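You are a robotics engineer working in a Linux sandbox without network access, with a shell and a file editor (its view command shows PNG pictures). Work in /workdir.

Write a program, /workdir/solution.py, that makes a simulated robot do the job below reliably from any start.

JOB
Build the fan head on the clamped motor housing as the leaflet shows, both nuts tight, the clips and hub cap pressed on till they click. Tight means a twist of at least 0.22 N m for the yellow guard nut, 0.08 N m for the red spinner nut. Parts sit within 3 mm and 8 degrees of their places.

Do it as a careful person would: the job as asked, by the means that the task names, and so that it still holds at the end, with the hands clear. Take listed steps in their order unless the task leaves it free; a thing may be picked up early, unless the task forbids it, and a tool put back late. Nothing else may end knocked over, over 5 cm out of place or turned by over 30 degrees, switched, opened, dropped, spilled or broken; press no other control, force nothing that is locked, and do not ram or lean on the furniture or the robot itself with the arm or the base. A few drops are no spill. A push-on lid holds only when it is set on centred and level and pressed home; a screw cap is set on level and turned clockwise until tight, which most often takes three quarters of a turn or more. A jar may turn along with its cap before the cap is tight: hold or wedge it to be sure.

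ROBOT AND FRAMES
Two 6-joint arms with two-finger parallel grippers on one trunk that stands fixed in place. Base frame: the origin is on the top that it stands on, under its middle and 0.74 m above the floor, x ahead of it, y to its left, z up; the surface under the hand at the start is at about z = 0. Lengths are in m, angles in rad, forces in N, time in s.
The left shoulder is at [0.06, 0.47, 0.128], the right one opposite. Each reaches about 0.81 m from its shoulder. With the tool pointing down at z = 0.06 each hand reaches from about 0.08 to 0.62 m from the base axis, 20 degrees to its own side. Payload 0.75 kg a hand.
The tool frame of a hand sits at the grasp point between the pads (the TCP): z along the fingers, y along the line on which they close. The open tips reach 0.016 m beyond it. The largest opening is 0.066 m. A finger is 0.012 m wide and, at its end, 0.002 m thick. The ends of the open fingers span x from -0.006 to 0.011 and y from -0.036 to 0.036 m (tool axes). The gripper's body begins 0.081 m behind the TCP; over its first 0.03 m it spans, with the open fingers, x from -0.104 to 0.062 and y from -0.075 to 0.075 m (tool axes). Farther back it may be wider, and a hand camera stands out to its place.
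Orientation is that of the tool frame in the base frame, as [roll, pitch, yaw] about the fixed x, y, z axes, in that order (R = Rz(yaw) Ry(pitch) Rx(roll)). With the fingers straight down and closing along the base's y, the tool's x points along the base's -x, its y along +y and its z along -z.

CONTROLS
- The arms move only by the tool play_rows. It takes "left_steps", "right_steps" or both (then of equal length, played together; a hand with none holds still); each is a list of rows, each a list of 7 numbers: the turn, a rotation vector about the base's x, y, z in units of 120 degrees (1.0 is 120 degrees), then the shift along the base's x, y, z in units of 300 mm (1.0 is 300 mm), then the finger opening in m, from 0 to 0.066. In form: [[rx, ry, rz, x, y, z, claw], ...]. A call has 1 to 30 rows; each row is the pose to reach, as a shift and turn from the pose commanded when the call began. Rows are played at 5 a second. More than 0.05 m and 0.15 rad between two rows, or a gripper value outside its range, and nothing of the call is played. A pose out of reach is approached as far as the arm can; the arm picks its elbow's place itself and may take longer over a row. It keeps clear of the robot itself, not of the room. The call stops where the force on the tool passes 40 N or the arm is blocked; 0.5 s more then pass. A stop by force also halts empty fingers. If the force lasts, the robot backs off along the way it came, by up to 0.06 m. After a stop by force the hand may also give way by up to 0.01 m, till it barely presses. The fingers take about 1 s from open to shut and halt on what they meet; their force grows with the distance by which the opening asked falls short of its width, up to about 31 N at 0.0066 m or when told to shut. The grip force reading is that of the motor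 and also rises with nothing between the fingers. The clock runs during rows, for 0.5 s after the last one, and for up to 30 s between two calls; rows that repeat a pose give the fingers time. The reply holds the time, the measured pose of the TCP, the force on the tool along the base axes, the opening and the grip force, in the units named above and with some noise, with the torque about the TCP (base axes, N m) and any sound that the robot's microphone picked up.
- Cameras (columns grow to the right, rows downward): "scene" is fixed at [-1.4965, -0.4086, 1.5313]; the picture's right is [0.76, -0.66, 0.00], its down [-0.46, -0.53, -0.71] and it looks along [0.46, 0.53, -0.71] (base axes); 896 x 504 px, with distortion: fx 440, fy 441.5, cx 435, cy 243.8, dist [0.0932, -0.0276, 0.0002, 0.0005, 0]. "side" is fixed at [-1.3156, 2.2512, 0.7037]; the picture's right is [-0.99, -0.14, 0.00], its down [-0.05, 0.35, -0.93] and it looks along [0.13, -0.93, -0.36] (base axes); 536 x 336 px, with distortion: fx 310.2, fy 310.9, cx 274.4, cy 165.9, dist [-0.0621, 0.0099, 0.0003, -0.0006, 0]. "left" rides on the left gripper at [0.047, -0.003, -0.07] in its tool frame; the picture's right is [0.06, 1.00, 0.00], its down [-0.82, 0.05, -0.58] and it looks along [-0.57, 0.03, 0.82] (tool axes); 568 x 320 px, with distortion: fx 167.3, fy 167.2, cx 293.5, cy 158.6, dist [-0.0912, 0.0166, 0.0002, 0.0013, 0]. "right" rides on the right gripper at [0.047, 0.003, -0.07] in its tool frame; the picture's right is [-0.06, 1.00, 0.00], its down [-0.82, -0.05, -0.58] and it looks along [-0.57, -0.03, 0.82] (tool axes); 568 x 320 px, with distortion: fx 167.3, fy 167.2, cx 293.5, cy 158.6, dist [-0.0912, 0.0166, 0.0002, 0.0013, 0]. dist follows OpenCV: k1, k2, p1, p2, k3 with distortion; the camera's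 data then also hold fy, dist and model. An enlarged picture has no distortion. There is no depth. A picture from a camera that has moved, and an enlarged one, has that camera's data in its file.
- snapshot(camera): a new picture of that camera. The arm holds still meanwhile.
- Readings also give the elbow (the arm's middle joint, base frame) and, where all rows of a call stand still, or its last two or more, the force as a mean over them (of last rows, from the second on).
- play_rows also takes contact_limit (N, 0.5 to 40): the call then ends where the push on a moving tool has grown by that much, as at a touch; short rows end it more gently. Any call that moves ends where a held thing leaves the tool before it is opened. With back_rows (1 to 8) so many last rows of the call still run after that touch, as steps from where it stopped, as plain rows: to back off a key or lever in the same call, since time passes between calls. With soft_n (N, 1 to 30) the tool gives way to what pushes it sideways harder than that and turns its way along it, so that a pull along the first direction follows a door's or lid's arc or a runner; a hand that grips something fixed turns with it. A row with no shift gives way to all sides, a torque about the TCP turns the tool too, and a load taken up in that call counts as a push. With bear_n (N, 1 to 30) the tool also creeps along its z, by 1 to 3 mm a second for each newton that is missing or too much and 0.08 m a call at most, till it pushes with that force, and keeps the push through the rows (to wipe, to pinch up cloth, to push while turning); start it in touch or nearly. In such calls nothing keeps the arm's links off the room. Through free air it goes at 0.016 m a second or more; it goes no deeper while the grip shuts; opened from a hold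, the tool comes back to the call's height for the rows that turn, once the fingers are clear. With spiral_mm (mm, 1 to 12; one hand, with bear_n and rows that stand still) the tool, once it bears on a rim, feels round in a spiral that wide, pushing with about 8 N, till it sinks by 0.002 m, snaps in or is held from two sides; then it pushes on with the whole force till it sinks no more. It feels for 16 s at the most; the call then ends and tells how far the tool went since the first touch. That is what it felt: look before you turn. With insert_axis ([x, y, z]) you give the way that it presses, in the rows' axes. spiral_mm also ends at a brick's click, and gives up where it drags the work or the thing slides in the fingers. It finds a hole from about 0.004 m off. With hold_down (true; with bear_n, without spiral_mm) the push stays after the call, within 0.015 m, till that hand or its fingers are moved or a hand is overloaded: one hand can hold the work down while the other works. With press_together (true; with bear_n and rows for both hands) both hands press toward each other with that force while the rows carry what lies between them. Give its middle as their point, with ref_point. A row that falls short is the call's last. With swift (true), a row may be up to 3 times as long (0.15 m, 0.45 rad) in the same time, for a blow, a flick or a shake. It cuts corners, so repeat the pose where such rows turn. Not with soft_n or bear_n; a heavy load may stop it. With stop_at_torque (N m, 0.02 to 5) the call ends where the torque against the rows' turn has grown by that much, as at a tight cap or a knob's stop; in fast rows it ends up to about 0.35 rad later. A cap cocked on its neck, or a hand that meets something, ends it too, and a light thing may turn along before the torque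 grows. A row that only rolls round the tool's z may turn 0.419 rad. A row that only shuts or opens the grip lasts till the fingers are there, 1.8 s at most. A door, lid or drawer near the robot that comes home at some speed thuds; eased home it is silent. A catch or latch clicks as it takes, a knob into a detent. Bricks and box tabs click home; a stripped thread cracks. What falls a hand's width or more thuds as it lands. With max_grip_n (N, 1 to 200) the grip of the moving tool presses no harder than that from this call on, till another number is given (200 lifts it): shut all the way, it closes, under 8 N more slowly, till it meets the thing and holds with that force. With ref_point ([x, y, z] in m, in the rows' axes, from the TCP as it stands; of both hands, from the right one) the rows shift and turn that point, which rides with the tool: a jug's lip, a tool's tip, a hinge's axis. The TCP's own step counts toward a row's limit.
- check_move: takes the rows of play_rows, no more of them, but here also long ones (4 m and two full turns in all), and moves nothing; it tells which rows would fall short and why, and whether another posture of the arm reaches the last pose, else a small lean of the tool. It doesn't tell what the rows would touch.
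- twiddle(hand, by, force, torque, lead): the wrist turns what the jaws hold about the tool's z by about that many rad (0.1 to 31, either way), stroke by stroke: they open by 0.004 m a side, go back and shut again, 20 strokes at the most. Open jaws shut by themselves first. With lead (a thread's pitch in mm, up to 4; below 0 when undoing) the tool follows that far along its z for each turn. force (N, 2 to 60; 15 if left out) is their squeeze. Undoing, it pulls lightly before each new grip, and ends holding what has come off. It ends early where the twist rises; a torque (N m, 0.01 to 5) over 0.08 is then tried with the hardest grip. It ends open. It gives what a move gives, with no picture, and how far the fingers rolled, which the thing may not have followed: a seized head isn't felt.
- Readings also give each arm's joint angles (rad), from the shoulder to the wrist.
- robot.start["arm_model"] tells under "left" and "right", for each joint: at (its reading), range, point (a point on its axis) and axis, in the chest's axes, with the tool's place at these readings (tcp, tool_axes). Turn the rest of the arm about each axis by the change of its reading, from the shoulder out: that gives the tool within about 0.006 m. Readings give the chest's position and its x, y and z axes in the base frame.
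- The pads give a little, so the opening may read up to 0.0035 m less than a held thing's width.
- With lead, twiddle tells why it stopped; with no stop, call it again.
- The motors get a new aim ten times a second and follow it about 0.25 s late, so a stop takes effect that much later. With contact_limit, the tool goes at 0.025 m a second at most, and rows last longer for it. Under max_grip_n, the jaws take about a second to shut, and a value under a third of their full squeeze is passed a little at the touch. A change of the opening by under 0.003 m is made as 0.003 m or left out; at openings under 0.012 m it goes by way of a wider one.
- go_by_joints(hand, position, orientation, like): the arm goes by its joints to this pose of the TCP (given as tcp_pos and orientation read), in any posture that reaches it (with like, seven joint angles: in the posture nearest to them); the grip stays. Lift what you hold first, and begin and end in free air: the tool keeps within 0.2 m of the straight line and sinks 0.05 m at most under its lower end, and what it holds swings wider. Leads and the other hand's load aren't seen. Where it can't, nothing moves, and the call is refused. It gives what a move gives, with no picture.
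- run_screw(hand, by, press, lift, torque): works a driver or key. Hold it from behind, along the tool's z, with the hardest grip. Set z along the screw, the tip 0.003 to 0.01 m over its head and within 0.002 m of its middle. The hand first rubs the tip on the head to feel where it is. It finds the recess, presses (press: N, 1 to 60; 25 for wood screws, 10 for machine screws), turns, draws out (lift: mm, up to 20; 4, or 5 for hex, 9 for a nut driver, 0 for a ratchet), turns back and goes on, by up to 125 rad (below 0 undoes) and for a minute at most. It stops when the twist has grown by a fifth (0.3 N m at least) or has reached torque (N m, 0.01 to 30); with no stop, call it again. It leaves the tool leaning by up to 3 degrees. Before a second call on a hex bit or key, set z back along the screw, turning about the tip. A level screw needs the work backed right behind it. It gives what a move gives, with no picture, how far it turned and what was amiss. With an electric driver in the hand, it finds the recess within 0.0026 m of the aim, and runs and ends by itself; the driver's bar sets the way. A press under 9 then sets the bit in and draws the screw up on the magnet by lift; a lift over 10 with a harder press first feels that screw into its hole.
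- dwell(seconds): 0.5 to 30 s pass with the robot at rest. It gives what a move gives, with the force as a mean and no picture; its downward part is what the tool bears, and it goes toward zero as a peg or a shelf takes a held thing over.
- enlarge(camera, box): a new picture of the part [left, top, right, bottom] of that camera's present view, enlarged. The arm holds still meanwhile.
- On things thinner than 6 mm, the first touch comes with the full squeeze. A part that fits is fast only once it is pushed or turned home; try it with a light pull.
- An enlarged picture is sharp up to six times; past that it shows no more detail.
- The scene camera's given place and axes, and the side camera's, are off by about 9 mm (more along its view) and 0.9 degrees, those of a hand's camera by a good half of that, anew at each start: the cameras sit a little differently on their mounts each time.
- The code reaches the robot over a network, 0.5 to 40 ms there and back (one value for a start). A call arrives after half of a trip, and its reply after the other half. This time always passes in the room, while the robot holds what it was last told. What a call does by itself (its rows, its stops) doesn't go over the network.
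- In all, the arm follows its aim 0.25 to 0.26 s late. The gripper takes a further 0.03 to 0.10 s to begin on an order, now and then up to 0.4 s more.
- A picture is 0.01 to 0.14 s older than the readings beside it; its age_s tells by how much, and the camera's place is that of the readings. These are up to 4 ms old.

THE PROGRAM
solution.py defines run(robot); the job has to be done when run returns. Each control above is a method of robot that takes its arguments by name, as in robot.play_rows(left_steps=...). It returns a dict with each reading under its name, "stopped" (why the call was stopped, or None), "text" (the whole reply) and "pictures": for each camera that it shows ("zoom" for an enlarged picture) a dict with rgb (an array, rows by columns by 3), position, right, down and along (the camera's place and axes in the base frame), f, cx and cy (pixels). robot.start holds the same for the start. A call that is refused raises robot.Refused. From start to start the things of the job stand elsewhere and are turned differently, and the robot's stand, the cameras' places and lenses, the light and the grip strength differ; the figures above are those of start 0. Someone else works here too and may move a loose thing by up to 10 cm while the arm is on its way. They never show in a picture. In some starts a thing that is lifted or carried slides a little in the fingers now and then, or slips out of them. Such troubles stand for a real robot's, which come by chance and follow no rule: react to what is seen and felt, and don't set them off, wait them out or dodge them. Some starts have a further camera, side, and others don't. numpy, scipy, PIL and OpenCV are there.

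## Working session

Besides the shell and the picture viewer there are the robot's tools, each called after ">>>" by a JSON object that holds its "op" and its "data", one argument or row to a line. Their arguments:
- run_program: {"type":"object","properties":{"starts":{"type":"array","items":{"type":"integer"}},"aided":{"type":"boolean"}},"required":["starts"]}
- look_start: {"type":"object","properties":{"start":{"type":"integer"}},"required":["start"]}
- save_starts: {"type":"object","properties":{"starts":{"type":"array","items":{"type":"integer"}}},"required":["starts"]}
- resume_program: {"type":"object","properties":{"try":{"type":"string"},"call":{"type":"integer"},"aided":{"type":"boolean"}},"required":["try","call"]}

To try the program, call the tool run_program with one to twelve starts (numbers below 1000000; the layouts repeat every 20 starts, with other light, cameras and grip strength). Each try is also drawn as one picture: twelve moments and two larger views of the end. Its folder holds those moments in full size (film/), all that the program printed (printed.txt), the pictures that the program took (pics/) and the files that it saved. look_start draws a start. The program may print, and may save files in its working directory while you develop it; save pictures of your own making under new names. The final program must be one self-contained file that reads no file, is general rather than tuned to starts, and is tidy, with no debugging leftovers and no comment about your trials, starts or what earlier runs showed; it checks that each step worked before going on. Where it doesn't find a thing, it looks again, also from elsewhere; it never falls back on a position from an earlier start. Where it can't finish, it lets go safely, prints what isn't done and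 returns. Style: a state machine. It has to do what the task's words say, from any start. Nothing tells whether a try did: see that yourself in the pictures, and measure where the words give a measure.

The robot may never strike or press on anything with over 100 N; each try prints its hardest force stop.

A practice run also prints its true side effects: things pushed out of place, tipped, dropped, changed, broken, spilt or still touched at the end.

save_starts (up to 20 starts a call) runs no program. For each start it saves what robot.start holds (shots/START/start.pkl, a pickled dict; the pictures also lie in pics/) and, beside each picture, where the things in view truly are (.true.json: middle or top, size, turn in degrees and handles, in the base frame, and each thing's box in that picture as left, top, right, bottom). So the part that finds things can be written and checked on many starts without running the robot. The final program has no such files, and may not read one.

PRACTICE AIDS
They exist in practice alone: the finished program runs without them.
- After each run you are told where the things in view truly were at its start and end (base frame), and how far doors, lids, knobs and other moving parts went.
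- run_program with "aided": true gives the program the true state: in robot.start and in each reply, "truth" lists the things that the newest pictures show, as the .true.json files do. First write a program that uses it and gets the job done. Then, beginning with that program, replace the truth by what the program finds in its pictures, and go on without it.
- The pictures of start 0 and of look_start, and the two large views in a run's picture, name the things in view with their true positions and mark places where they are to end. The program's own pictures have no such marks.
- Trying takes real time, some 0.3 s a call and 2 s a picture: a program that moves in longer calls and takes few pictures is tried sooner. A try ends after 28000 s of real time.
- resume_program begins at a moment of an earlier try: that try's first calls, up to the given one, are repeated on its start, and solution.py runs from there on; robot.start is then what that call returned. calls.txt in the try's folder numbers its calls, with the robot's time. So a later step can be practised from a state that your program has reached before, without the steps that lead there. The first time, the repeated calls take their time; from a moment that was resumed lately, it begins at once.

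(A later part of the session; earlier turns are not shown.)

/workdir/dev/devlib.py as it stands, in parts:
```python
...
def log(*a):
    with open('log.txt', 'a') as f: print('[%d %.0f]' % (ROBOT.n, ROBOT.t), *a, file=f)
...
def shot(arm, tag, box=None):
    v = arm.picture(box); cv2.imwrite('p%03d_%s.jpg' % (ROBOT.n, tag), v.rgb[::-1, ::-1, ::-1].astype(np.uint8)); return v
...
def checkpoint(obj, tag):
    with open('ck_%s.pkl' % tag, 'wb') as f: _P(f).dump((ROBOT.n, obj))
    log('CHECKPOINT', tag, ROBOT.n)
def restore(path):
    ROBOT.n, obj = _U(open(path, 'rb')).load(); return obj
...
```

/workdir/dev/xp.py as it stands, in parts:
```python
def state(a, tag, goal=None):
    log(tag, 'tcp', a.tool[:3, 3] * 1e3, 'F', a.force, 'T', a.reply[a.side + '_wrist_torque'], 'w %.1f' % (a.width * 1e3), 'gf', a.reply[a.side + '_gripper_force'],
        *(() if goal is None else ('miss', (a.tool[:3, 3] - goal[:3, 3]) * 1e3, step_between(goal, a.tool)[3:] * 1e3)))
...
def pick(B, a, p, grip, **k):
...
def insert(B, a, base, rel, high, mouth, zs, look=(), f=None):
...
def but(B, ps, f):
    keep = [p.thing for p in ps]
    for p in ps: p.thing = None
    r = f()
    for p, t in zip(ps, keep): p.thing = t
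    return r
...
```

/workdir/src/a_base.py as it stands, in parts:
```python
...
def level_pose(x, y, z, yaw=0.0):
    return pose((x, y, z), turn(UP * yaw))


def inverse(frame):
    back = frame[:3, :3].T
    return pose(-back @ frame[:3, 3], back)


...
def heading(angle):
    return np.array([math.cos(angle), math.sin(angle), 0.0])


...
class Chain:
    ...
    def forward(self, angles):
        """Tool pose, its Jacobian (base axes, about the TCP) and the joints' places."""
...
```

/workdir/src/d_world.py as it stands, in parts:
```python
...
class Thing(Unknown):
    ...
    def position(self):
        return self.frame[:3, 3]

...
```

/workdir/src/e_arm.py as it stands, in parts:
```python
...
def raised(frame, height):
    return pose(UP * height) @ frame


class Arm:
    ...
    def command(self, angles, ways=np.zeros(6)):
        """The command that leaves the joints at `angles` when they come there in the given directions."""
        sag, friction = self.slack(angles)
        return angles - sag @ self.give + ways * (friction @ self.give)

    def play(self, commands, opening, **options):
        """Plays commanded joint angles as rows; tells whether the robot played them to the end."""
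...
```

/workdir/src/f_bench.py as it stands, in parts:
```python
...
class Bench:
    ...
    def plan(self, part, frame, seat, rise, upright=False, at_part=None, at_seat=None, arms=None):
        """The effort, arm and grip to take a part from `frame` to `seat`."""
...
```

```bash
cd /workdir && cat src/e_arm.py src/f_bench.py
```

```text
# ---------------------------------------------------------------- moving an arm

class Trouble(Exception):
    """A step did not go as it should."""


def tool_pose(position, facing, lean=0.0):
    """The fingers point down, or lean out by `lean` the way that the camera is facing."""
    return pose(position, pointing_down(facing) @ turn([0, -lean, 0]))


def raised(frame, height):
    return pose(UP * height) @ frame


class Arm:
    """One arm: moves the true tool to true poses in spite of soft, sticking joints."""
    OPEN = 0.066
    UPPER, FORE, HAND, CROOK = 0.306, 0.300, 0.200, 0.197     # links, and the upper arm's bend (rad)
    REACH = 0.596           # shoulder to wrist
    BEHIND = 0.025          # how far the upper arm may swing out beyond its foot
    STIFFNESS = np.array([43.0, 265.0, 227.0, 10.0, 37.0, 10.0]) * 0.8      # N m per rad
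    AIM_NOISE = np.diag([0.0007] * 3 + [0.002] * 3) ** 2

    def __init__(self, robot, side, world):
        self.robot, self.side = robot, side
        self.calibration = world.admit(Calibration(robot.start, side))
        self.chain = self.calibration.chain
        self.lens = View(robot.start['pictures'][side], self.calibration)
        self.lens.rgb = None
        self.note(robot.start)
        self.opening, self.held = self.OPEN, None
        # Two sags and six frictions, learnt on the way together with the error of the commanded pose.
        self.give = np.array([0.052, 0.017, 0.0018, 0.032, 0.009, 0.003, 0.0038, 0.0022])
        self.doubt = np.diag(np.r_[[0.003] * 3, [0.006] * 3, 0.12 * self.give[:2], 0.25 * self.give[2:]]) ** 2
        self.commanded = self.chain.forward(self.command(self.angles))[0]

    def note(self, reply):
        rough = np.array(reply[self.side + '_joint angles'])[JOINTS]
        exact = self.chain.solve(tool_reading(reply, self.side), rough)
        self.angles = rough if exact is None or np.abs(exact - rough).max() > 0.01 else exact
        self.width = reply[self.side + '_grip_width']
        self.force = np.array(reply[self.side + '_contact_force'])
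        self.reply = reply

    @property
    def tool(self):
        return self.calibration.tool(self.angles)

    # ------------------------------------------------------------ postures

    def polar(self, tool):
        """A tool pose as distance, bearing and height from the shoulder, roll and tilt."""
        x, y = tool[:2, 3] - self.chain.shoulder[:2]
        bearing = math.atan2(y, x)
        axes = turn(-UP * bearing) @ tool[:3, :3]
        tilt = np.cross(-UP, axes[:, 2])
        tilt *= math.asin(min(1.0, length(tilt))) / max(length(tilt), 1e-9)
        roll = yaw_of(turn(-tilt) @ axes @ pointing_down(0).T)
        return np.array([math.hypot(x, y), bearing, tool[2, 3], roll, tilt[0], tilt[1]])

    def from_polar(self, values):
        distance, bearing, height, roll = values[:4]
        position = self.chain.shoulder * [1, 1, 0] + heading(bearing) * distance + UP * height
        return pose(position, turn(UP * bearing) @ turn([values[4], values[5], 0]) @ pointing_down(roll))

    def stretch(self, tool):
        """How far the wrist is from the shoulder, and how far the upper arm swings out sideways behind it."""
        wrist = tool[:3, 3] - self.HAND * tool[:3, 2] - self.chain.shoulder
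        reach = length(wrist)
        cosine = (self.UPPER ** 2 + reach ** 2 - self.FORE ** 2) / (2 * self.UPPER * reach)
        rise = math.asin(wrist[2] / reach) + math.acos(min(1.0, cosine)) + self.CROOK
        return reach, self.UPPER * math.cos(rise) * wrist[1] / length(wrist[:2]) * np.sign(self.chain.shoulder[1])

    def strain(self, tool):
        """How awkward a pose is; infinite if the arm cannot take it."""
        reach, behind = self.stretch(tool)
        if not 0.19 < reach < self.REACH or behind > self.BEHIND + 0.02:
            return math.inf
        roll = abs(self.polar(tool)[3])
        if roll > 2.75:
            return math.inf
        return (max(0, reach - 0.56) / 0.03) ** 2 + (max(0, 0.3 - reach) / 0.1) ** 2 + (max(0, behind) / 0.03) ** 2 + 0.08 * roll ** 2

    def eased(self, tool):
        """The pose, leant as little as brings it within reach and keeps the upper arm in."""
        values = self.polar(tool)
        for _ in range(70):
            reach, behind = self.stretch(tool)
            if reach < self.REACH and behind < self.BEHIND:
                break
            values[5] += -0.01 if reach > 0.5 else 0.01
            tool = self.from_polar(values)
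        return tool

    def sweep(self, first, second, stride=0.035):
        """Poses from `first` (left out) to `second`, swept round the shoulder."""
        start, change = self.polar(first), self.polar(second) - self.polar(first)
        way = max(length(change[:3] * [1, start[0], 1]), 0.25 * (abs(change[1] + change[3]) + length(change[4:])))
        count = max(1, math.ceil(way / stride))
        return [self.from_polar(start + change * i / count) for i in range(1, count + 1)]

    # ------------------------------------------------------------ commands

    def slack(self, angles):
        """What `give` is multiplied by to tell each joint's sag and friction in this posture."""
        points = self.chain.forward(angles)[2][:, :2]
        lever = length(points[4] - points[1])
        sag, friction = np.zeros((2, 6, 8))
        sag[1, 0], sag[2, 1] = lever, length(points[4] - points[2])
        friction[:, 2:] = np.diag([1, lever + 0.156, 1, 1, 1, 1])
        return sag, friction

    def command(self, angles, ways=np.zeros(6)):
        """The command that leaves the joints at `angles` when they come there in the given directions."""
        sag, friction = self.slack(angles)
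        return angles - sag @ self.give + ways * (friction @ self.give)

    def play(self, commands, opening, **options):
        """Plays commanded joint angles as rows; tells whether the robot played them to the end."""
        poses, last = [], self.commanded
        for command in commands:
            tool = self.chain.forward(command)[0]
            shift, spin = tool[:3, 3] - last[:3, 3], turn_vector(tool[:3, :3] @ last[:3, :3].T)
            parts = max(1, math.ceil(max(length(shift) / 0.048, length(spin) / 0.145)))
            poses += [pose(last[:3, 3] + shift * i / parts, turn(spin * i / parts) @ last[:3, :3]) for i in range(1, parts + 1)]
            last = tool
        while poses:
            count = min(len(poses), 20 if 30 < len(poses) < 40 else 30)
            batch, poses, origin = poses[:count], poses[count:], self.commanded
            rows = [[*(turn_vector(tool[:3, :3] @ origin[:3, :3].T) / (2 * math.pi / 3)),
                     *((tool[:3, 3] - origin[:3, 3]) / 0.3), opening] for tool in batch]
            reply = self.robot.play_rows(**{self.side + '_steps': np.array(rows).tolist()}, **options)
            self.note(reply)
            self.commanded, self.opening = batch[-1], opening
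            if reply['stopped'] or any('out of reach' in key for key in reply):
                self.lose_command()
                return False
        return True

    def lose_command(self):
        """The robot has changed its aim by itself."""
        self.commanded = self.chain.forward(self.angles)[0]
        self.doubt[:6, :6] += np.diag([0.004] * 3 + [0.01] * 3) ** 2

    def track(self, path, opening=None, free=True):
        """Takes the joints through `path`, each led by its friction, and leaves them at ease."""
        path = np.array([self.angles, *path])
        ways = np.clip(np.diff(path, axis=0) * (len(path) - 1) / 0.0008, -1, 1)
        commands = [self.command(angles, way) for angles, way in zip(path[:-1], [ways[0], *ways])]
        commands += [self.command(path[-1] + left * (path[-2] - path[-1]), ways[-1]) for left in (0.4, 0.1, 0, 0)]
        done = self.play(commands + [self.command(path[-1])], self.opening if opening is None else opening)
        if done and free:
            self.learn(path, ways[-1])
        return done

    def learn(self, path, ways):
        """Refines sag, friction and the commanded pose from how far the joints ended off their aim."""
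        tool, jacobian, _ = self.chain.forward(path[-1])
        sag, friction = self.slack(path[-1])
        back = np.linalg.inv(jacobian)
        slopes = np.hstack([back[:, :3], back[:, 3:] @ tool[:3, :3], sag - ways[:, None] * friction])
        stuck = (np.abs(ways) < 1) | (np.abs(path[-1] - path[max(0, len(path) - 4)]) < 0.003)
        noise = back @ self.AIM_NOISE @ back.T + np.diag(0.0004 + stuck * 2 * (friction @ self.give)) ** 2
        travel = min(np.abs(path[-1] - path[0]).max(), 1.0)
        self.doubt[:6, :6] += np.diag([0.0001 + 0.0005 * travel] * 3 + [0.0002 + 0.0015 * travel] * 3) ** 2
        misses = self.angles - path[-1]
        weights = np.linalg.inv(slopes @ self.doubt @ slopes.T + noise)
        gain = self.doubt @ slopes.T @ weights / max(1.0, misses @ weights @ misses / 40)
        step = gain @ misses
        self.doubt -= gain @ slopes @ self.doubt
        self.commanded = pose(self.commanded[:3, 3] + step[:3], self.commanded[:3, :3] @ turn(step[3:6]))
        self.give = np.maximum(self.give + step[6:], 0.0005)

    def follow(self, tools, **options):
        path = [self.angles]
        for tool in tools:
            path.append(self.calibration.angles_for(tool, path[-1]))
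            if path[-1] is None:
                raise Trouble(f'the {self.side} arm cannot reach a place on its way')
        return self.track(path[1:], **options)

    def glide(self, tool, stride=0.01, **options):
        return self.follow(self.sweep(self.tool, tool, stride), **options)

    def trim(self, goal, point, within=0.0003):
        """With the wrist alone, brings a point that rides with the tool right above its place at `goal`."""
        for _ in range(5):
            tool = self.tool
            miss = np.r_[(apply(goal, point) - apply(tool, point))[:2], turn_vector(goal[:3, :3] @ tool[:3, :3].T)[2]]
            if length(miss * [1, 1, 0.1]) < within:
                break
            jacobian = self.chain.forward(self.angles + self.calibration.value[:6])[1][:, 3:]
            slopes = np.vstack([(jacobian[:3] - cross_matrix(tool[:3, :3] @ point) @ jacobian[3:])[:2], jacobian[5]])
            self.track([self.angles + np.r_[0, 0, 0, np.clip(np.linalg.solve(slopes, miss), -0.03, 0.03)]])

    def sink(self, depth, **options):
        """Lowers the hand a little with the shoulder alone, which keeps it from straying sideways."""
        step = np.eye(6)[1] * -depth / self.chain.forward(self.angles)[1][2, 1]
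        count = math.ceil(abs(depth) / 0.002)
        return self.track([self.angles + step * i / count for i in range(1, count + 1)], **options)

    def set_fingers(self, opening, **options):
        reply = self.robot.play_rows(**{self.side + '_steps': [[0.0] * 6 + [opening]] * 3}, **options)
        self.opening = opening
        self.note(reply)

    # ------------------------------------------------------------ pictures

    def picture(self, box=None):
        if box is None:
            picture = self.robot.snapshot(camera=self.side)['pictures'][self.side]
        else:
            picture = self.robot.enlarge(camera=self.side, box=[float(edge) for edge in box])['pictures']['zoom']
        exact = self.chain.solve(camera_pose(picture) @ inverse(self.calibration.drawn_mount), self.angles)
        return View(picture, self.calibration, self.angles if exact is None else exact, self.width)

    def close_up(self, pixels):
        """An enlarged picture that takes in the given pixels."""
        size = np.array([self.lens.width, self.lens.height], float)
        low, high = np.clip(pixels.min(0), 0, size), np.clip(pixels.max(0), 0, size)
        span = size * np.clip((1.08 * (high - low) / size).max(), 1 / 6, 1)
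        corner = np.clip((low + high - span) / 2, 0, size - span)
        return self.picture(np.r_[corner, corner + span])

# ---------------------------------------------------------------- the bench: looking, travelling, choosing grips

class Part:
    """One thing on the bench; `thing` is where it rests, and None while it is held or lost."""

    def __init__(self, shape, thing=None):
        self.shape, self.thing = shape, thing
        self.mounted = False


class Held:
    """A part in a hand, kept in the camera's axes."""

    def __init__(self, part, arm):
        self.part, self.shape, self.calibration = part, part.shape, arm.calibration
        self.in_camera = inverse(arm.tool @ arm.calibration.mount) @ part.thing.frame
        self.width = arm.width

    @property
    def in_tool(self):
        return self.calibration.mount @ self.in_camera

    def hull(self):
        return apply(self.in_tool, [(x + ring * math.cos(angle), y + ring * math.sin(angle), low)
                                    for x, y, radius, low, _ in self.shape.bulk for ring in np.arange(radius, 0, -0.02)
                                    for angle in np.linspace(0, 2 * math.pi, 3 + int(ring / 0.004), endpoint=False)])


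class Bench:
    ROOM = 0.02     # kept between a travelling hand and everything else
    LEANS = (0.0, 0.15, -0.15, 0.3, -0.3, 0.45, -0.45, 0.62, -0.62)

    def __init__(self, robot):
        self.world = World()
        self.arms = [Arm(robot, side, self.world) for side in ('left', 'right')]
        self.parts = []
        self.clutter = 0.09     # height of what may stand about unseen

    def put(self, part, frame, **doubts):
        part.thing = self.world.admit(Thing(part.shape, frame, **doubts))

    def obstacles(self, *but):
        return [(Stand(), np.eye(4))] + [(part.shape, inverse(part.thing.frame)) for part in self.parts if part.thing and part not in but]

    @staticmethod
    def clearance(points, obstacles):
        gap = 0.1
        low, high = points.min(0), points.max(0)
        for shape, back in obstacles:
            middle = -back[:3, :3].T @ back[:3, 3]
            if box_distance(np.maximum(low - middle, middle - high)[:2]) < 1.3 * shape.size + 0.04 and low[2] < middle[2] + shape.top + 0.04:
                gap = min(gap, shape.distance(apply(back, points)).min())
        return gap

    # ------------------------------------------------------------ looking

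    def hiders(self, arm, view, subject):
        """Tests for the points, in the camera's axes, that the fingers, a held part or other things hide."""
        mount = arm.calibration.mount
        camera = arm.calibration.tool(view.angles) @ mount
        fingers = Fingers(view.opening)
        blocks = [(part.shape, inverse(part.thing.frame) @ camera) for part in self.parts
                  if part.thing and part is not subject and part.shape.opaque]
        if arm.held and arm.held.part is not subject:
            blocks.append((arm.held.shape, inverse(arm.held.in_camera)))
        return [lambda spots: fingers.hide(mount[:3, 3], apply(mount, spots))] + [
            lambda spots, shape=shape, back=back: hidden_by(shape.opaque, back[:3, 3], apply(back, spots))
            for shape, back in blocks]

    def sight(self, arm, part, frame, spread):
        """Fits the part, expected at `frame` in the camera's axes, to a new close-up."""
        arm.lens.angles, arm.lens.opening = arm.angles, arm.width
        edges = Edges(arm.lens, part.shape, frame, self.hiders(arm, arm.lens, part))
        if len(edges) < 10:
            return None
        play = 3 * np.sqrt(np.einsum('ijk,kl,ijl->ij', edges.motion, spread, edges.motion)) + 3
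        view = arm.close_up(np.vstack([edges.pixels - play, edges.pixels + play]))
        return Sighting(view, part.shape, frame, spread, self.hiders(arm, view, part))

    def look(self, arm, part):
        """Measures a resting part from where the hand is; tells whether it was seen where it should be."""
        arm.lens.angles = arm.angles
        sighting = self.sight(arm, part, *self.world.expect(arm.lens, part.thing))
        if sighting is None or not sighting.convincing:
            return False
        self.world.record(sighting, part.thing)
        self.world.solve()
        return True

    def look_at_fingers(self, arm):
        """Finds how the camera sits on the hand."""
        for _ in range(2):
            frame, spread = self.world.expect(arm.lens, None)
            fingers = Fingers(arm.width)
            pixels = Edges(arm.lens, fingers, frame).pixels
            sighting = Sighting(arm.close_up(np.vstack([pixels - 12, pixels + 12])), fingers, frame, spread)
            if sighting.convincing:
                self.world.record(sighting, None)
                self.world.solve()
                return True
        return False

    def viewpoint(self, arm, target, height, facing=None, slant=0.42):
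        """An easy pose from which the camera sees the point `target`, the finger tips `height` above it."""
        bearing = arm.polar(pose(target))[1]
        obstacles, hull = self.obstacles(), self.hull(arm)
        options = []
        for extra in (0, 0.03, 0.06, 0.1):
            for swing in np.arange(-2.4, 2.5, 0.4):
                back = heading(bearing + swing) * (math.tan(slant) * (0.086 + height + extra) - 0.047)
                upright = tool_pose(target - back + UP * (height + extra + Fingers.tip), bearing + swing)
                tool = arm.eased(upright)
                gap = self.clearance(apply(tool, hull), obstacles)
                wish = 0 if facing is None else 3 * wrap(bearing + swing - facing) ** 2
                lean = length(step_between(upright, tool)[3:])
                options.append((arm.strain(tool) + wish + 30 * extra + 20 * lean ** 2 + 1000 * max(0, self.ROOM - gap), tool))
        return min(options, key=lambda option: option[0])[1]

    # ------------------------------------------------------------ travelling

    @staticmethod
    def hull(arm, opening=0.0):
        points = Fingers(max(opening, arm.width)).hull()
        return points if arm.held is None else np.vstack([points, arm.held.hull()])

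    def travel(self, arm, goal, opening=None):
        """Takes the hand up, across and down to `goal`, as low as leaves room."""
        start, obstacles, hull = arm.tool, self.obstacles(), self.hull(arm, opening or 0.0)
        best = (-math.inf, None)
        for height in np.arange(min(start[2, 3], goal[2, 3]), 0.36, 0.02):
            first, last = (raised(tool, max(0, height - tool[2, 3])) for tool in (start, goal))
            for pull in (0, 0.06, 0.12):
                steps = [arm.polar(tool) for tool in [first, *arm.sweep(first, last)]]
                for i, values in enumerate(steps):
                    values[0] -= pull * math.sin(math.pi * i / (len(steps) - 1))
                across = [arm.eased(arm.from_polar(values)) for values in steps]
                gaps = [min(points[:, 2].min() - self.clutter, self.clearance(points, obstacles))
                        for points in (apply(tool, hull) for tool in across)]
                merit = min(min(gaps), self.ROOM) - 0.005 * pull
                if merit > best[0] and all(arm.stretch(tool)[0] < arm.REACH + 0.002 for tool in across):
                    best = (merit, first, across, last)
                if min(gaps) >= self.ROOM or min(gaps[0], gaps[-1]) == min(gaps):
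                    break
            if best[0] > self.ROOM - 0.001:
                break
        if best[0] < 0.004:
            raise Trouble(f'the {arm.side} arm has no free way')
        _, first, across, last = best
        up = [arm.eased(tool) for tool in arm.sweep(start, first, 0.02)[:-1]]
        down = [arm.eased(tool) for tool in arm.sweep(last, goal, 0.02)[:-1]] + [goal] if last[2, 3] > goal[2, 3] else []
        if not arm.follow(up + across[not first[2, 3] > start[2, 3]:] + down, opening=opening):
            raise Trouble(f'the {arm.side} arm was stopped on its way')

    def park(self, arm):
        place = arm.chain.shoulder * [1, 0.9, 0] + [0.26, 0, 0.21]
        if length(arm.tool[:3, 3] - place) > 0.03:
            self.travel(arm, tool_pose(place, 0.0))

    def make_way(self, arm):
        for other in self.arms:
            if other is not arm:
                self.park(other)

    # ------------------------------------------------------------ choosing grips

    def grips(self, shape, upright=False):
        """Poses of the tool, in the part's frame, that grip it. An upright grip has it on the wrist's axis."""
        hold = shape.hold
        pad = np.array([0.0 if upright else 0.0033, 0, Fingers.tip - hold.depth / 2])
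        corners = [(x, 0, Fingers.tip) for x in (Fingers.far, Fingers.near)]
        for lean in self.LEANS[:1 if upright else None]:
            for facing in np.arange(24) * math.pi / 12:
                if hold.out and abs(wrap(facing - math.pi / 4, math.pi / 2)) < 0.3:
                    continue
                tool = tool_pose((0, 0, 0), facing, lean)
                tool[:3, 3] = -apply(tool, pad) * [1, 1, 0] + UP * (hold.floor - apply(tool, corners)[:, 2].min())
                for side in (-1, 1) if hold.out else (0,):
                    yield tool @ pose((0, side * hold.out, 0))

    def effort(self, arm, tool, hull, obstacles, rise):
        """How bad a working pose is, which is come to from `rise` above."""
        strain = max(arm.strain(tool), arm.strain(raised(tool, rise)))
        if strain == math.inf:
            return strain
        points = apply(tool, hull)
        gap = min(self.clearance(points, obstacles), points[hull[:, 2] < -0.02, 2].min())
        return math.inf if gap < 0.0008 else strain + 4 * math.exp(-gap / 0.005) + 12 * (1 + tool[2, 2])

    def best_seat(self, arm, shape, grip, seat, hull, obstacles, rise):
        """The easiest of the part's turns at its seat: the effort and the part's frame."""
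        period = shape.keyed or math.pi / 12
        frames = [seat @ level_pose(0, 0, 0, period * i) for i in range(round(2 * math.pi / period))]
        frames.sort(key=lambda frame: arm.strain(frame @ grip))
        best = (math.inf, None)
        for frame in frames:
            if arm.strain(frame @ grip) < best[0]:
                best = min(best, (self.effort(arm, frame @ grip, hull, obstacles, rise), frame), key=lambda option: option[0])
        return best

    def plan(self, part, frame, seat, rise, upright=False, at_part=None, at_seat=None, arms=None):
        """The effort, arm and grip to take a part from `frame` to `seat`."""
        at_part = self.obstacles(part) if at_part is None else at_part
        at_seat = self.obstacles(part) if at_seat is None else at_seat
        hold = part.shape.hold
        wide, narrow = Fingers(hold.opening).hull(), Fingers(hold.width + 0.005).hull()
        picks = [(self.effort(arm, frame @ grip, wide, at_part, 0.02), arm, grip)
                 for arm in arms or self.arms for grip in self.grips(part.shape, upright)]
        best, known = (math.inf, None, None), {}
        for effort, arm, grip in sorted(picks, key=lambda pick: pick[0]):
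            if effort >= best[0]:
                break
            key = (arm.side, round(grip[2, 0], 2), grip.tobytes() if part.shape.keyed else None)
            if key not in known:
                known[key] = self.best_seat(arm, part.shape, grip, seat, narrow, at_seat, rise)[0]
            best = min(best, (effort + known[key], arm, grip), key=lambda option: option[0])
        return best
```

```bash
cd /workdir && for f in dev/devlib.py dev/xp.py dev/x1.py dev/x2.py dev/mk.sh dev/see.sh dev/off.py dev/lay.py dev/plot.py dev/grid.py; do echo "#### $f"; cat $f; done
```

```text
#### dev/devlib.py

# ================= development helpers (not in the final program)
import pickle, os, sys, time, traceback, io
np.set_printoptions(precision=2, suppress=True, linewidth=200)
_LOG = []
def log(*a):
    with open('log.txt', 'a') as f: print('[%d %.0f]' % (ROBOT.n, ROBOT.t), *a, file=f)
class Proxy:
    def __init__(s, robot): s.r = robot; s.n = 0; s.t = 0; s.start = robot.start; s.Refused = robot.Refused; s.truth = {}; s.last = None
    def __getattr__(s, name):
        f = getattr(s.r, name)
        def call(**k):
            s.n += 1; r = f(**k); s.t = r.get('time', s.t); s.last = r
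            if r.get('stopped') or 'ound' in r['text']: log('REPLY', name, r.get('stopped'), {a: b for a, b in r.items() if 'ound' in a})
            return r
        return call
def overlay(sg):
    v = sg.view; a = np.ascontiguousarray(v.rgb.clip(0, 255).astype(np.uint8)[:, :, ::-1])
    if hasattr(sg, 'edges'):
        for p, g in zip(v.project(apply(sg.frame, sg.edges.points)), sg.good):
            cv2.circle(a, tuple(int(round(x * 16)) for x in p), 16, (0, 255, 0) if g else (255, 0, 255), -1, cv2.LINE_AA, 4)
    a = np.ascontiguousarray(a[::-1, ::-1]); cv2.putText(a, '%.2f %d %.2f' % (sg.share, sg.count, sg.scatter), (3, 310), 0, 0.6, (0, 255, 255), 1)
    return a
_init = Sighting.__init__
def _logged(s, view, shape, guess, spread, hiders=()):
    _init(s, view, shape, guess, spread, hiders)
    tag = '%03d_%s' % (ROBOT.n, shape.name.split()[-1])
    cv2.imwrite('s' + tag + '.jpg', overlay(s))
    pickle.dump(dict(pic=dict(rgb=view.rgb.astype(np.uint8), f=view.focal[0], fy=view.focal[1], cx=view.centre[0], cy=view.centre[1], dist=view.dist), guess=guess, spread=spread,
                     frame=s.frame, name=shape.name, opening=view.opening, mount=view.calibration.mount, tool=view.calibration.tool(view.angles)), open('s' + tag + '.pkl', 'wb'))
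    log('sight', shape.name, 'share %.2f n %d sc %.2f' % (s.share, s.count, s.scatter), 'moved', step_between(guess, s.frame) * 1e3, 'sd', np.sqrt(np.diag(spread)) * 1e3)
Sighting.__init__ = _logged
def shot(arm, tag, box=None):
    v = arm.picture(box); cv2.imwrite('p%03d_%s.jpg' % (ROBOT.n, tag), v.rgb[::-1, ::-1, ::-1].astype(np.uint8)); return v
class _P(pickle.Pickler):
    def persistent_id(s, o):
        if o is ROBOT: return 'robot'
        if isinstance(o, type) and globals().get(o.__name__) is o: return 'c' + o.__name__
class _U(pickle.Unpickler):
    def persistent_load(s, p): return ROBOT if p == 'robot' else globals()[p[1:]]
def checkpoint(obj, tag):
    with open('ck_%s.pkl' % tag, 'wb') as f: _P(f).dump((ROBOT.n, obj))
    log('CHECKPOINT', tag, ROBOT.n)
def restore(path):
    ROBOT.n, obj = _U(open(path, 'rb')).load(); return obj
SHAPES = {c.name: c for c in (Housing, RearGuard, FrontGuard, Motor, GuardNut, Rotor, SpinnerNut, Clip, HubCap, Leaflet)}
def true_frames(truth):
    out = []
    for t in truth:
        if t['name'] not in SHAPES: continue
        x, y, _ = t['centre']; yaw = math.radians(t['yaw']); c = SHAPES[t['name']]
        if c is Leaflet:
            f = level_pose(x, y, 0, yaw + math.pi / 2)
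            out += [(Leaflet, f @ pose((-0.097, 0, 0))), (Housing, f @ level_pose(-0.324, 0.12, 0))]
        elif c is Rotor: out.append((c, level_pose(x, y, 0, yaw) @ pose((-0.0085, 0.006, 0))))
        else: out.append((c, level_pose(x, y, 0, yaw)))
    return out
def run(robot):
    global ROBOT
    ROBOT = Proxy(robot); t = time.process_time()
    try: main(ROBOT)
    except Exception: log(traceback.format_exc()); print('EXC', traceback.format_exc()[-300:])
    log('cpu', time.process_time() - t)
_track = Arm.track
def _ltrack(s, path, opening=None, free=True):
    q0, give, c0 = s.angles.copy(), s.give.copy(), s.commanded.copy(); t0 = ROBOT.t
    r = _track(s, path, opening, free)
    with open('track.pkl', 'ab') as f: pickle.dump(dict(n=ROBOT.n, side=s.side, q0=q0, path=np.array(path), give=give, q=s.angles.copy(), free=free, done=r, t=(t0, ROBOT.t), held=s.held and s.held.shape.name), f)
    return r
Arm.track = _ltrack
#### dev/xp.py

def state(a, tag, goal=None):
    log(tag, 'tcp', a.tool[:3, 3] * 1e3, 'F', a.force, 'T', a.reply[a.side + '_wrist_torque'], 'w %.1f' % (a.width * 1e3), 'gf', a.reply[a.side + '_gripper_force'],
        *(() if goal is None else ('miss', (a.tool[:3, 3] - goal[:3, 3]) * 1e3, step_between(goal, a.tool)[3:] * 1e3)))
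def regard(B, a, sd=(1.5, 1.5, 1.0, 30, 30, 30)):
    h = a.held; s = B.sight(a, h.part, h.in_camera, np.diag(np.array(sd) * 1e-3) ** 2 * (1 if h.shape.period else np.array([1, 1, 1, 1, 1, 1e-6])))
    if s and s.convincing: h.in_camera = s.frame
    log('held in tool', h.in_tool[:3, 3] * 1e3, 'axis', h.in_tool[:3, 2] * 1e3, 'world axis', (a.tool @ h.in_tool)[:3, 2] * 1e3)
def pick(B, a, p, grip, **k):
    hold = p.shape.hold; B.make_way(a)
    above = p.shape.top - hold.floor
    if hold.out: above = 0.05
    B.travel(a, raised(p.thing.frame @ grip, above + 0.035), opening=hold.opening); B.look(a, p)
    a.glide(raised(p.thing.frame @ grip, min(above, 0.012) + 0.006)); B.look(a, p)
    goal = p.thing.frame @ grip
    a.glide(goal, 0.005); state(a, 'at part', goal)
    a.set_fingers(0.0, **k); state(a, 'shut', goal)
    a.held = Held(p, a); p.thing = None; regard(B, a)
    a.glide(a.eased(raised(a.tool, 0.02))); state(a, 'lifted'); regard(B, a)
def seat_goal(B, a, seat, rise):
    h = a.held; grip = inverse(h.in_tool)
    e, f = B.best_seat(a, h.shape, grip, seat, Fingers(a.width + .005).hull(), B.obstacles(), rise); log('seat effort', e)
    return f
def insert(B, a, base, rel, high, mouth, zs, look=(), f=None):
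    f = seat_goal(B, a, base.thing.frame @ rel, high - rel[2, 3]) if f is None else f; rel = inverse(base.thing.frame) @ f; rel[2, 3] = 0
    at = lambda z: base.thing.frame @ raised(rel, z) @ inverse(a.held.in_tool)
    B.travel(a, a.eased(at(high + 0.015))); regard(B, a)
    for p in look: B.look(a, p)
    a.glide(at(mouth + 0.003)); state(a, 'hover', at(mouth + .003))
    for p in look: B.look(a, p)
    a.trim(at(mouth + .003), a.held.in_tool[:3, 3], 0.0005); state(a, 'trimmed', at(mouth + .003))
    for z in zs:
        a.glide(at(z), 0.004, free=False); state(a, 'z %.0f' % (z * 1e3), at(z))
        if a.tool[2, 3] - at(z)[2, 3] > 0.0035: break
def let_go(B, a, up=0.04):
    h = a.held; f = a.tool @ h.in_tool; log('left at', f[:3, 3] * 1e3, f[:3, 2] * 1e3, yaw_of(f))
    a.set_fingers(min(.066, h.shape.hold.width + 0.008)); a.held = None
    B.put(h.part, level_pose(*f[:3, 3], yaw_of(f)), shift=0.002, rise=0.002, tilt=0.02, spin=0.03); h.part.mounted = True
    a.glide(a.eased(raised(a.tool, up))); B.look(a, h.part)
def rel_to(base, p): r = inverse(base.thing.frame) @ p.thing.frame; log('REL', p.shape.name, r[:3, 3] * 1e3, r[:3, 2] * 1e3, yaw_of(r))
def but(B, ps, f):
    keep = [p.thing for p in ps]
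    for p in ps: p.thing = None
    r = f()
    for p, t in zip(ps, keep): p.thing = t
    return r
def screw(B, a, axis, z, pitch, stop, width):
    cw = int(np.sign(-a.chain.forward(a.angles)[1][5, 5])); e5 = np.eye(6)[5]; tot = 0
    for k in range(6):
        r0 = a.angles[5]; span = abs(cw * 2.6 - r0); N = math.ceil(span / 0.14); drop = pitch * span / 6.28
        d = e5 * cw * span + np.eye(6)[1] * drop / 0.5
        ways = np.zeros(6); ways[1] = .5; ways[5] = cw
        done = a.play([a.command(a.angles + d * i / N, ways) for i in range(1, N + 1)], 0.0, stop_at_torque=stop); tot += abs(a.angles[5] - r0); log(k, done, a.angles, tot); state(a, 'stroke')
        if not done: break
        z -= drop; a.set_fingers(min(.066, width + 0.012)); shot(a, 'nut', [220, 80, 370, 165])
        a.track([a.angles + e5 * (r - a.angles[5]) for r in np.linspace(a.angles[5], -cw * 2.6, 40)[1:]]); state(a, 'back')
        goal = tool_pose((axis[0], axis[1], z), yaw_of(a.tool) + math.pi)
        if length(goal[:3, 3] - a.tool[:3, 3]) > 0.001: a.glide(goal); state(a, 'fix', goal)
        a.set_fingers(0.0)
    a.play([a.command(a.angles)], 0.0)
def move(B, p, spot):
    seat = level_pose(*spot, 0)
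    e, a, grip = B.plan(p, p.thing.frame, seat, 0.02); log('plan', e, a.side, grip[:3, 2])
    pick(B, a, p, grip); f = seat_goal(B, a, seat, 0.02)
    at = lambda z: raised(f, z) @ inverse(a.held.in_tool)
    B.travel(a, a.eased(at(0.02))); regard(B, a); a.glide(at(-0.001), 0.005, free=False); state(a, 'down', at(0)); let_go(B, a); p.mounted = False
#### dev/x1.py

def main(robot):
    B = Bench(robot); L, R = B.arms; P = {}
    for c, f in true_frames(robot.start['truth']):
        p = Part(c()); B.parts.append(p); B.put(p, f, shift=0.01, spin=0.05); P.setdefault(c, p)
    log([p.shape.name for p in B.parts])
    for a in B.arms: B.look_at_fingers(a)
    B.park(R)
    for a, big in ((L, RearGuard), (R, FrontGuard)):
        B.make_way(a)
        for c, h, sw in ((big, .15, 0), (Housing, .12, -.9), (Housing, .08, .9), (big, .11, 1.2), (big, .11, -1.2)):
            t = P[c].thing.position + UP * P[c].shape.top / 2
            goal = B.viewpoint(a, t, h, a.polar(pose(t))[1] + sw)
            B.travel(a, goal); log('arrive', step_between(goal, a.tool) * 1e3, a.give * 1e3)
            for k in (big, Housing): B.look(a, P[k])
            log('cal', a.calibration.value * 1e3)
    for p in B.parts: log(p.shape.name, p.thing.position * 1e3, p.thing.value * 1e3, B.world.doubt(p.thing) * 1e3)
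    checkpoint((B, P), 'cal')
#### dev/x2.py

def main(robot):
    B, P = restore('/workdir/runs/022_start4/ck_stop.pkl'); L, R = B.arms; H = P[Housing]; G = P[RearGuard]; a = L; robot.n = 274
    a.note(robot.start); a.commanded = a.chain.forward(a.command(a.angles))[0]; a.doubt[:6, :6] += np.diag([.002] * 3 + [.03] * 3) ** 2
    a.set_fingers(0.04); n = a.held.part; a.held = None; B.put(n, H.thing.frame @ level_pose(0, 0, 0.1157), shift=0.001, rise=0.002)
    r = P[Rotor]; B.put(r, r.thing.frame, shift=0.001, rise=0.002, spin=0.2)
    B.travel(a, B.viewpoint(a, n.thing.position, 0.08), opening=.066); B.look(a, r); rel_to(H, r); B.look(a, n); rel_to(H, n); B.look(a, G); rel_to(H, G)
    f = P[FrontGuard]; seat = level_pose(0, 0, 0.0307)
    e, a, grip = B.plan(f, f.thing.frame, G.thing.frame @ seat, 0.035); log('plan', e, a.side, grip[:3, 3] * 1e3, grip[:3, 2], a.polar(f.thing.frame @ grip))
    pick(B, a, f, grip); checkpoint((B, P), 'front')
    insert(B, a, G, seat, 0.062, 0.044, [0.040, 0.035, 0.031, 0.027], [G]); shot(a, 'on'); let_go(B, a, 0.03); rel_to(G, f)
    checkpoint((B, P), 'front_in')
#### dev/mk.sh
cd /workdir; cat src/*.py dev/devlib.py dev/xp.py dev/$1.py > solution.py; python3 -c "import solution"
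#### dev/see.sh
# usage: see.sh cols scale [from-call]
cd /workdir; D=$(ls -d runs/* | tail -1); echo $D; cut -c1-200 $D/log.txt | sed 's/ sd \[.*//; s/  */ /g'; python3 dev/grid.py dev/a.png $1 $2 $(ls $D/[sp][0-9]*.jpg | sort -t/ -k3.2 | awk -F/ -v n=${3:-0} 'substr($3,2,3)+0>=n')
#### dev/off.py
import sys,pickle,glob;sys.path.insert(0,'/workdir/src')
for _f in sorted(glob.glob('/workdir/src/[a-e]_*.py')): exec(compile(open(_f).read(),_f,'exec'),globals())
np.set_printoptions(precision=2,suppress=True,linewidth=170)
class OArm:
    def __init__(s,st,side,off=None):
        s.side=side;s.chain=Chain(st,side);s.mount=inverse(tool_reading(st,side))@camera_pose(st['pictures'][side]);s.x=np.zeros(12) if off is None else np.array(off,float)
    def cam(s,q): return nudged(s.chain.forward(q+s.x[:6])[0]@s.mount,s.x[6:12])
def loadv(f,arm):
    d=pickle.load(open(f+'.pkl','rb'));q=arm.chain.solve(camera_pose(d['pic'])@inverse(arm.mount),d['q'][JOINTS])
    v=View(d['pic'],arm,q);v.name=f.split('/')[-1];v.truth=d['truth'];v.w=d['w'];return v
def rect(v,cam,O,U,V,ur,vr,res,grid=0.01):
    us=np.arange(ur[0],ur[1],res);vs=np.arange(vr[1],vr[0],-res)
    X=np.array(O)+us[None,:,None]*np.array(U)+vs[:,None,None]*np.array(V)
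    px=v.project(apply(inverse(cam),X));a=v.sample(px);a[~v.inside(px)]=0;a=np.ascontiguousarray(a.astype(np.uint8)[:,:,::-1]);b=a.copy()
    for u in np.arange(np.ceil(ur[0]/grid),ur[1]/grid):
        x=int(round((u*grid-ur[0])/res));cv2.line(b,(x,0),(x,len(vs)),(0,255,0),1);cv2.putText(a,'%d'%round(u*grid*1e3),(x+1,10),0,0.35,(0,255,255))
    for u in np.arange(np.ceil(vr[0]/grid),vr[1]/grid):
        y=int(round((vr[1]-u*grid)/res));cv2.line(b,(0,y),(len(us),y),(0,255,0),1);cv2.putText(a,'%d'%round(u*grid*1e3),(0,y-1),0,0.35,(0,255,255))
    return cv2.addWeighted(a,0.75,b,0.25,0)
def show(ims,cols,out='/workdir/dev/a.png'):
    h=max(a.shape[0] for a in ims);w=max(a.shape[1] for a in ims);n=(len(ims)+cols-1)//cols
    G=np.zeros((n*h,cols*w,3),np.uint8)
    for i,a in enumerate(ims):G[i//cols*h:i//cols*h+a.shape[0],i%cols*w:i%cols*w+a.shape[1]]=a
    cv2.imwrite(out,G)

def overlay(sg,sc=1,hiders=(),frame=None,crop=False):
    v=sg.view;a=cv2.resize(v.rgb.clip(0,255).astype(np.uint8)[:,:,::-1],None,fx=sc,fy=sc,interpolation=cv2.INTER_CUBIC)
    if hasattr(sg,'edges'):
        e=sg.edges;P=v.project(apply(sg.frame,e.points))
        for p,g in zip(P,sg.good):cv2.circle(a,tuple(int(round(x*16)) for x in (p+.5)*sc-.5),16,(0,255,0) if g else (255,0,255),-1,cv2.LINE_AA,4)
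        if crop:
            lo=np.maximum((P.min(0)-15)*sc,0).astype(int);hi=((P.max(0)+15)*sc).astype(int);a=a[lo[1]:hi[1],lo[0]:hi[0]]
    a=np.ascontiguousarray(a[::-1,::-1]);cv2.putText(a,'%s %.2f %d %.2f'%(getattr(v,'name',''),sg.share,sg.count,sg.scatter),(3,14),0,0.45,(0,255,255),1)
    return a
def dark_hider(v):
    m=cv2.dilate(cv2.morphologyEx((cv2.GaussianBlur(v.rgb,(0,0),1).max(2)<38).astype(np.uint8),cv2.MORPH_OPEN,np.ones((11,11))),np.ones((7,7))).astype(np.float32)
    return lambda s: v.sample(v.project(s)[None],m)[0]>0.5
#### dev/lay.py
import json,glob,pickle
for s in range(20):
    T={}
    for f in sorted(glob.glob(f'shots/{s}/pics/*.true.json')):
        for t in json.load(open(f))['things']:
            T[(t['name'],tuple(t['centre']))]=t
    d=pickle.load(open(f'shots/{s}/start.pkl','rb'))
    print('START',s,list(d['pictures']),d['left_tcp_pos'],d['right_tcp_pos'],d['left_orientation'],d['right_orientation'],d['arm_model']['left']['point'][1],d['arm_model']['right']['point'][1], d['chest position'], d['pictures']['left']['f'], d['pictures']['left']['rgb'].shape)
    for k,t in T.items(): print('   ',t['name'],t['centre'],t['size'],t['yaw'],t['tilt'])
#### dev/plot.py
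import numpy as np,cv2
def plot(series,w=560,h=400,title='',line=False):
    a=np.full((h,w,3),255,np.uint8);X=np.concatenate([s[0] for s in series]);Y=np.concatenate([s[1] for s in series])
    x0,x1,y0,y1=X.min(),X.max()+1e-9,Y.min(),Y.max()+1e-9
    f=lambda x,y:(int(35+(x-x0)/(x1-x0)*(w-45)),int(h-20-(y-y0)/(y1-y0)*(h-40)))
    def ticks(lo,hi):
        s=10**np.floor(np.log10((hi-lo)/4));s*=[m for m in(1,2,5,10) if (hi-lo)/(s*m)<=12][0];return np.arange(np.ceil(lo/s),hi/s)*s
    for t in ticks(x0,x1):cv2.line(a,f(t,y0),f(t,y1),(220,)*3 if abs(t)>1e-9 else (120,)*3);cv2.putText(a,'%g'%round(t,6),(f(t,y0)[0]-8,h-5),0,.35,(0,0,0))
    for t in ticks(y0,y1):cv2.line(a,f(x0,t),f(x1,t),(220,)*3 if abs(t)>1e-9 else (120,)*3);cv2.putText(a,'%g'%round(t,6),(2,f(x0,t)[1]+3),0,.35,(0,0,0))
    for s,c in zip(series,[(200,0,0),(0,0,220),(0,150,0),(0,140,255),(150,0,150),(0,0,0)]*3):
        P=[f(x,y) for x,y in zip(*s)]
        for p in P:cv2.circle(a,p,2,c,-1)
        if line:cv2.polylines(a,[np.array(P)],False,c)
    cv2.putText(a,title,(40,13),0,.45,(0,0,0));return a
#### dev/grid.py
import sys,cv2,numpy as np
# usage: grid.py out cols scale [rot] files...
out=sys.argv[1];cols=int(sys.argv[2]);sc=float(sys.argv[3]);fs=sys.argv[4:]
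rot=False
if fs[0]=='rot':rot=True;fs=fs[1:]
ims=[]
for f in fs:
    a=cv2.imread(f)
    if rot:a=cv2.rotate(a,cv2.ROTATE_180)
    a=cv2.resize(a,None,fx=sc,fy=sc,interpolation=cv2.INTER_CUBIC if sc>1 else cv2.INTER_AREA)
    cv2.putText(a,f.split('/')[-1][:-4],(3,14),0,0.5,(0,255,255),1);ims.append(a)
h=max(a.shape[0] for a in ims);w=max(a.shape[1] for a in ims)
n=(len(ims)+cols-1)//cols
G=np.zeros((n*h,cols*w,3),np.uint8)
for i,a in enumerate(ims):G[i//cols*h:i//cols*h+a.shape[0],i%cols*w:i%cols*w+a.shape[1]]=a
cv2.imwrite(out,G)
```

View /workdir/start0/pics/000_scene.png

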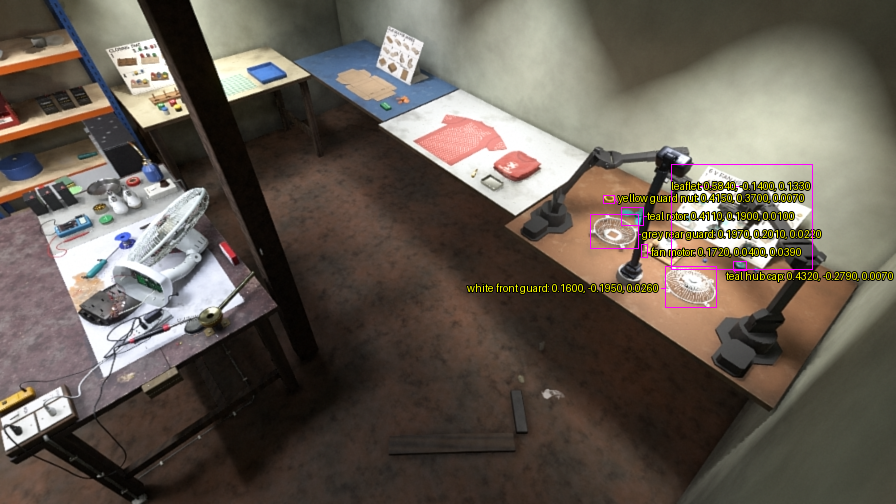

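```bash
cd /workdir && python3 dev/lay.py | awk '/START 4 /,/START 5 /' | cut -c1-200; tail -25 runs/023_start4/log.txt | cut -c1-220; cat runs/023_start4/printed.txt | tail -5
```

```text
START 4 ['scene', 'right', 'left', 'side'] [0.3395, 0.1017, 0.247] [0.3105, -0.1711, 0.2827] [3.131, -0.009, 3.14] [-3.133, -0.005, 3.141] [0.06, 0.47, 0.0] [0.06, -0.47, 0.0] [-0.0001, -0.0001, 0.128
    fan motor [0.462, -0.025, 0.039] [0.028, 0.022, 0.077] 42.0 0
    grey rear guard [0.214, 0.227, 0.022] [0.194, 0.194, 0.044] -33.0 0
    teal rotor [0.541, 0.232, 0.01] [0.142, 0.143, 0.02] 170.0 0
    white front guard [0.218, -0.223, 0.026] [0.194, 0.194, 0.051] -162.0 0
    yellow guard nut [0.436, 0.392, 0.007] [0.053, 0.053, 0.013] -71.0 0
    red spinner nut [0.448, -0.292, 0.008] [0.025, 0.025, 0.015] 6.0 0
    teal hub cap [0.489, -0.399, 0.007] [0.043, 0.043, 0.014] 29.0 0
    blue guard clip [0.298, -0.055, 0.007] [0.015, 0.015, 0.014] 24.0 0
    blue guard clip [0.416, 0.08, 0.007] [0.015, 0.015, 0.014] -32.0 0
    blue guard clip [0.36, -0.385, 0.007] [0.015, 0.015, 0.014] -150.0 0
    leaflet [0.634, -0.09, 0.133] [0.42, 0.193, 0.265] -90.0 0
START 5 ['scene', 'right', 'left', 'side'] [0.3071, 0.1768, 0.2487] [0.3406, -0.0959, 0.2468] [3.133, -0.007, 3.14] [-3.131, -0.009, -3.139] [0.06, 0.47, 0.0] [0.06, -0.47, 0.0] [-0.0, -0.0001, 0.128]
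[279 557] plan 1.6513433387880263 right [-0.49  0.49 60.36] [ 0.21 -0.21 -0.96] [0.3  0.98 0.06 1.71 0.3  0.04]
[282 568] sight white front guard share 0.92 n 80 sc 0.40 moved [ 0.24 -0.78  0.35  0.59 -6.35  1.39] sd [0.33 0.31 0.28 3.43 3.49 3.66]
[284 570] sight white front guard share 0.81 n 59 sc 0.39 moved [ 0.13 -0.28  0.5   1.43 -4.76  0.71] sd [0.29 0.27 0.25 3.37 3.42 3.53]
[285 572] at part tcp [ 226.44 -225.39   59.88] F [ 1.5  2.2 -0.6] T [-0.07, -0.02, 0.02] w 46.0 gf 0.0 miss [ 0.88 -0.1  -0.43] [-1.9  -2.35 -3.74]
[286 574] shut tcp [ 226.73 -225.76   59.79] F [1.  0.8 1.1] T [0.06, 0.11, 0.04] w 32.8 gf 33.3 miss [ 1.16 -0.47 -0.53] [-3.51  0.61 -5.67]
[287 574] sight white front guard share 0.88 n 50 sc 0.36 moved [-0.11  0.17  0.64  0.33 -6.23  2.99] sd [ 1.5  1.5  1.  30.  30.  30. ]
[287 574] held in tool [15.8   0.03 57.07] axis [-290.93   -2.94 -956.74] world axis [  6.52   2.88 999.97]
[288 576] lifted tcp [ 226.78 -227.27   78.4 ] F [-3.2 -3.2 -4.1] T [0.16, -0.16, -0.08] w 32.8 gf 32.6
[289 576] sight white front guard share 0.70 n 38 sc 0.35 moved [-0.86 -0.82  0.08 11.35 -1.5   5.35] sd [ 1.5  1.5  1.  30.  30.  30. ]
[289 576] held in tool [15.8  -1.16 56.99] axis [-297.56  -12.03 -954.63] world axis [  4.57  20.47 999.78]
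[289 576] CHECKPOINT front 289
[289 576] seat effort 0.9092867884423764
[292 584] sight white front guard share 0.60 n 35 sc 0.42 moved [ 1.38  1.41 -0.06 -7.11 14.72 -9.04] sd [ 1.5  1.5  1.  30.  30.  30. ]
[292 584] held in tool [15.84  0.81 57.02] axis [-302.75    3.39 -953.06] world axis [ -5.77   5.95 999.97]
[293 586] hover tcp [312.69  26.03 172.93] F [ 2.5  4.  -1.8] T [0.11, -0.16, 0.0] w 32.8 gf 32.9 miss [-1.34  0.23 -2.69] [-2.11  3.67  3.38]
[295 590] trimmed tcp [314.01  25.63 172.34] F [ 2.   2.9 -1.8] T [0.18, -0.01, 0.01] w 32.8 gf 32.7 miss [-0.02 -0.17 -3.28] [ 0.01  2.62 -0.66]
[296 592] z 40 tcp [313.94  25.23 170.82] F [ 6.1 10.3  3.4] T [-0.23, 0.12, -0.02] w 32.8 gf 32.9 miss [-0.09 -0.59  2.2 ] [ 1.84 -5.22  3.02]
[297 594] z 35 tcp [313.31  25.64 164.  ] F [-0.3 -2.  -3.1] T [0.19, 0.01, -0.01] w 32.8 gf 33.2 miss [-0.72 -0.2   0.38] [ 0.19 -3.21  1.2 ]
[298 596] z 31 tcp [313.49  25.74 161.2 ] F [ 1.9  2.  -1.5] T [0.05, 0.09, -0.01] w 32.8 gf 32.9 miss [-0.53 -0.11  1.58] [ 0.15 -3.2   1.2 ]
[299 598] z 27 tcp [313.73  26.63 159.9 ] F [ 0.9  1.1 -0.2] T [0.27, -0.06, 0.03] w 32.8 gf 32.8 miss [-0.29  0.77  4.28] [ -0.41 -11.18  -0.78]
[300 598] left at [314.9   29.55 100.8 ] [ -7.13 -10.92 999.91] 1.5950831484475212
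[303 601] sight white front guard share 0.74 n 60 sc 0.33 moved [-1.38 -0.09  0.33  0.15 -1.29  0.26] sd [ 2.08  2.07  2.02 20.28 20.26 30.56]
[303 601] REL white front guard [ 0.7  -0.12 31.2 ] [  -0.35    1.8  1000.  ] 1.570774342766618
[303 601] CHECKPOINT front_in 303
[303 601] cpu 1.698848331
```

```bash
cd /workdir && cat > dev/x2.py <<'EOF'

def main(robot):
    B, P = restore('/workdir/runs/023_start4/ck_front_in.pkl'); L, R = B.arms; H = P[Housing]; G = P[RearGuard]; F = P[FrontGuard]
    c = min((p for p in B.parts if isinstance(p.shape, Clip)), key=lambda p: p.thing.position[1])
    best = None
    for k in range(4):
        rel = level_pose(*(heading((k + .5) * math.pi / 2) * 0.107)[:2], 0.0346)
        e, a, grip = but(B, [], lambda: B.plan(c, c.thing.frame, G.thing.frame @ raised(rel, 0.002), 0.03)); log('plan', k, e, a and a.side, (G.thing.frame @ rel)[:3, 3], grip is not None and grip[:3, 2])
        if best is None or e < best[0]: best = (e, a, grip, rel)
    e, a, grip, rel = best
    pick(B, a, c, grip); checkpoint((B, P, c, rel), 'clip')
    insert(B, a, G, raised(rel, 0.002), 0.062, 0.044, [0.042, 0.039, 0.036, 0.033], [G, F]); shot(a, 'on', [200, 60, 390, 167]); checkpoint((B, P, c, rel), 'clip_on')
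    for k in range(8):
        q = a.angles; J = a.chain.forward(q)[1]
        dq = J.T @ np.array([0, 0, -4.0 * (k + 1), 0, 0, 0]) / a.STIFFNESS
        a.play([a.command(q + dq)] * 2, 0.0); state(a, 'push %d' % (4 * k + 4)); log('clip z', (inverse(G.thing.frame) @ a.tool @ a.held.in_tool)[:3, 3] * 1e3, robot.last['text'][-150:])
        shot(a, 'push', [200, 60, 390, 167])
EOF
sh dev/mk.sh x2
```

```text
(no output)
```

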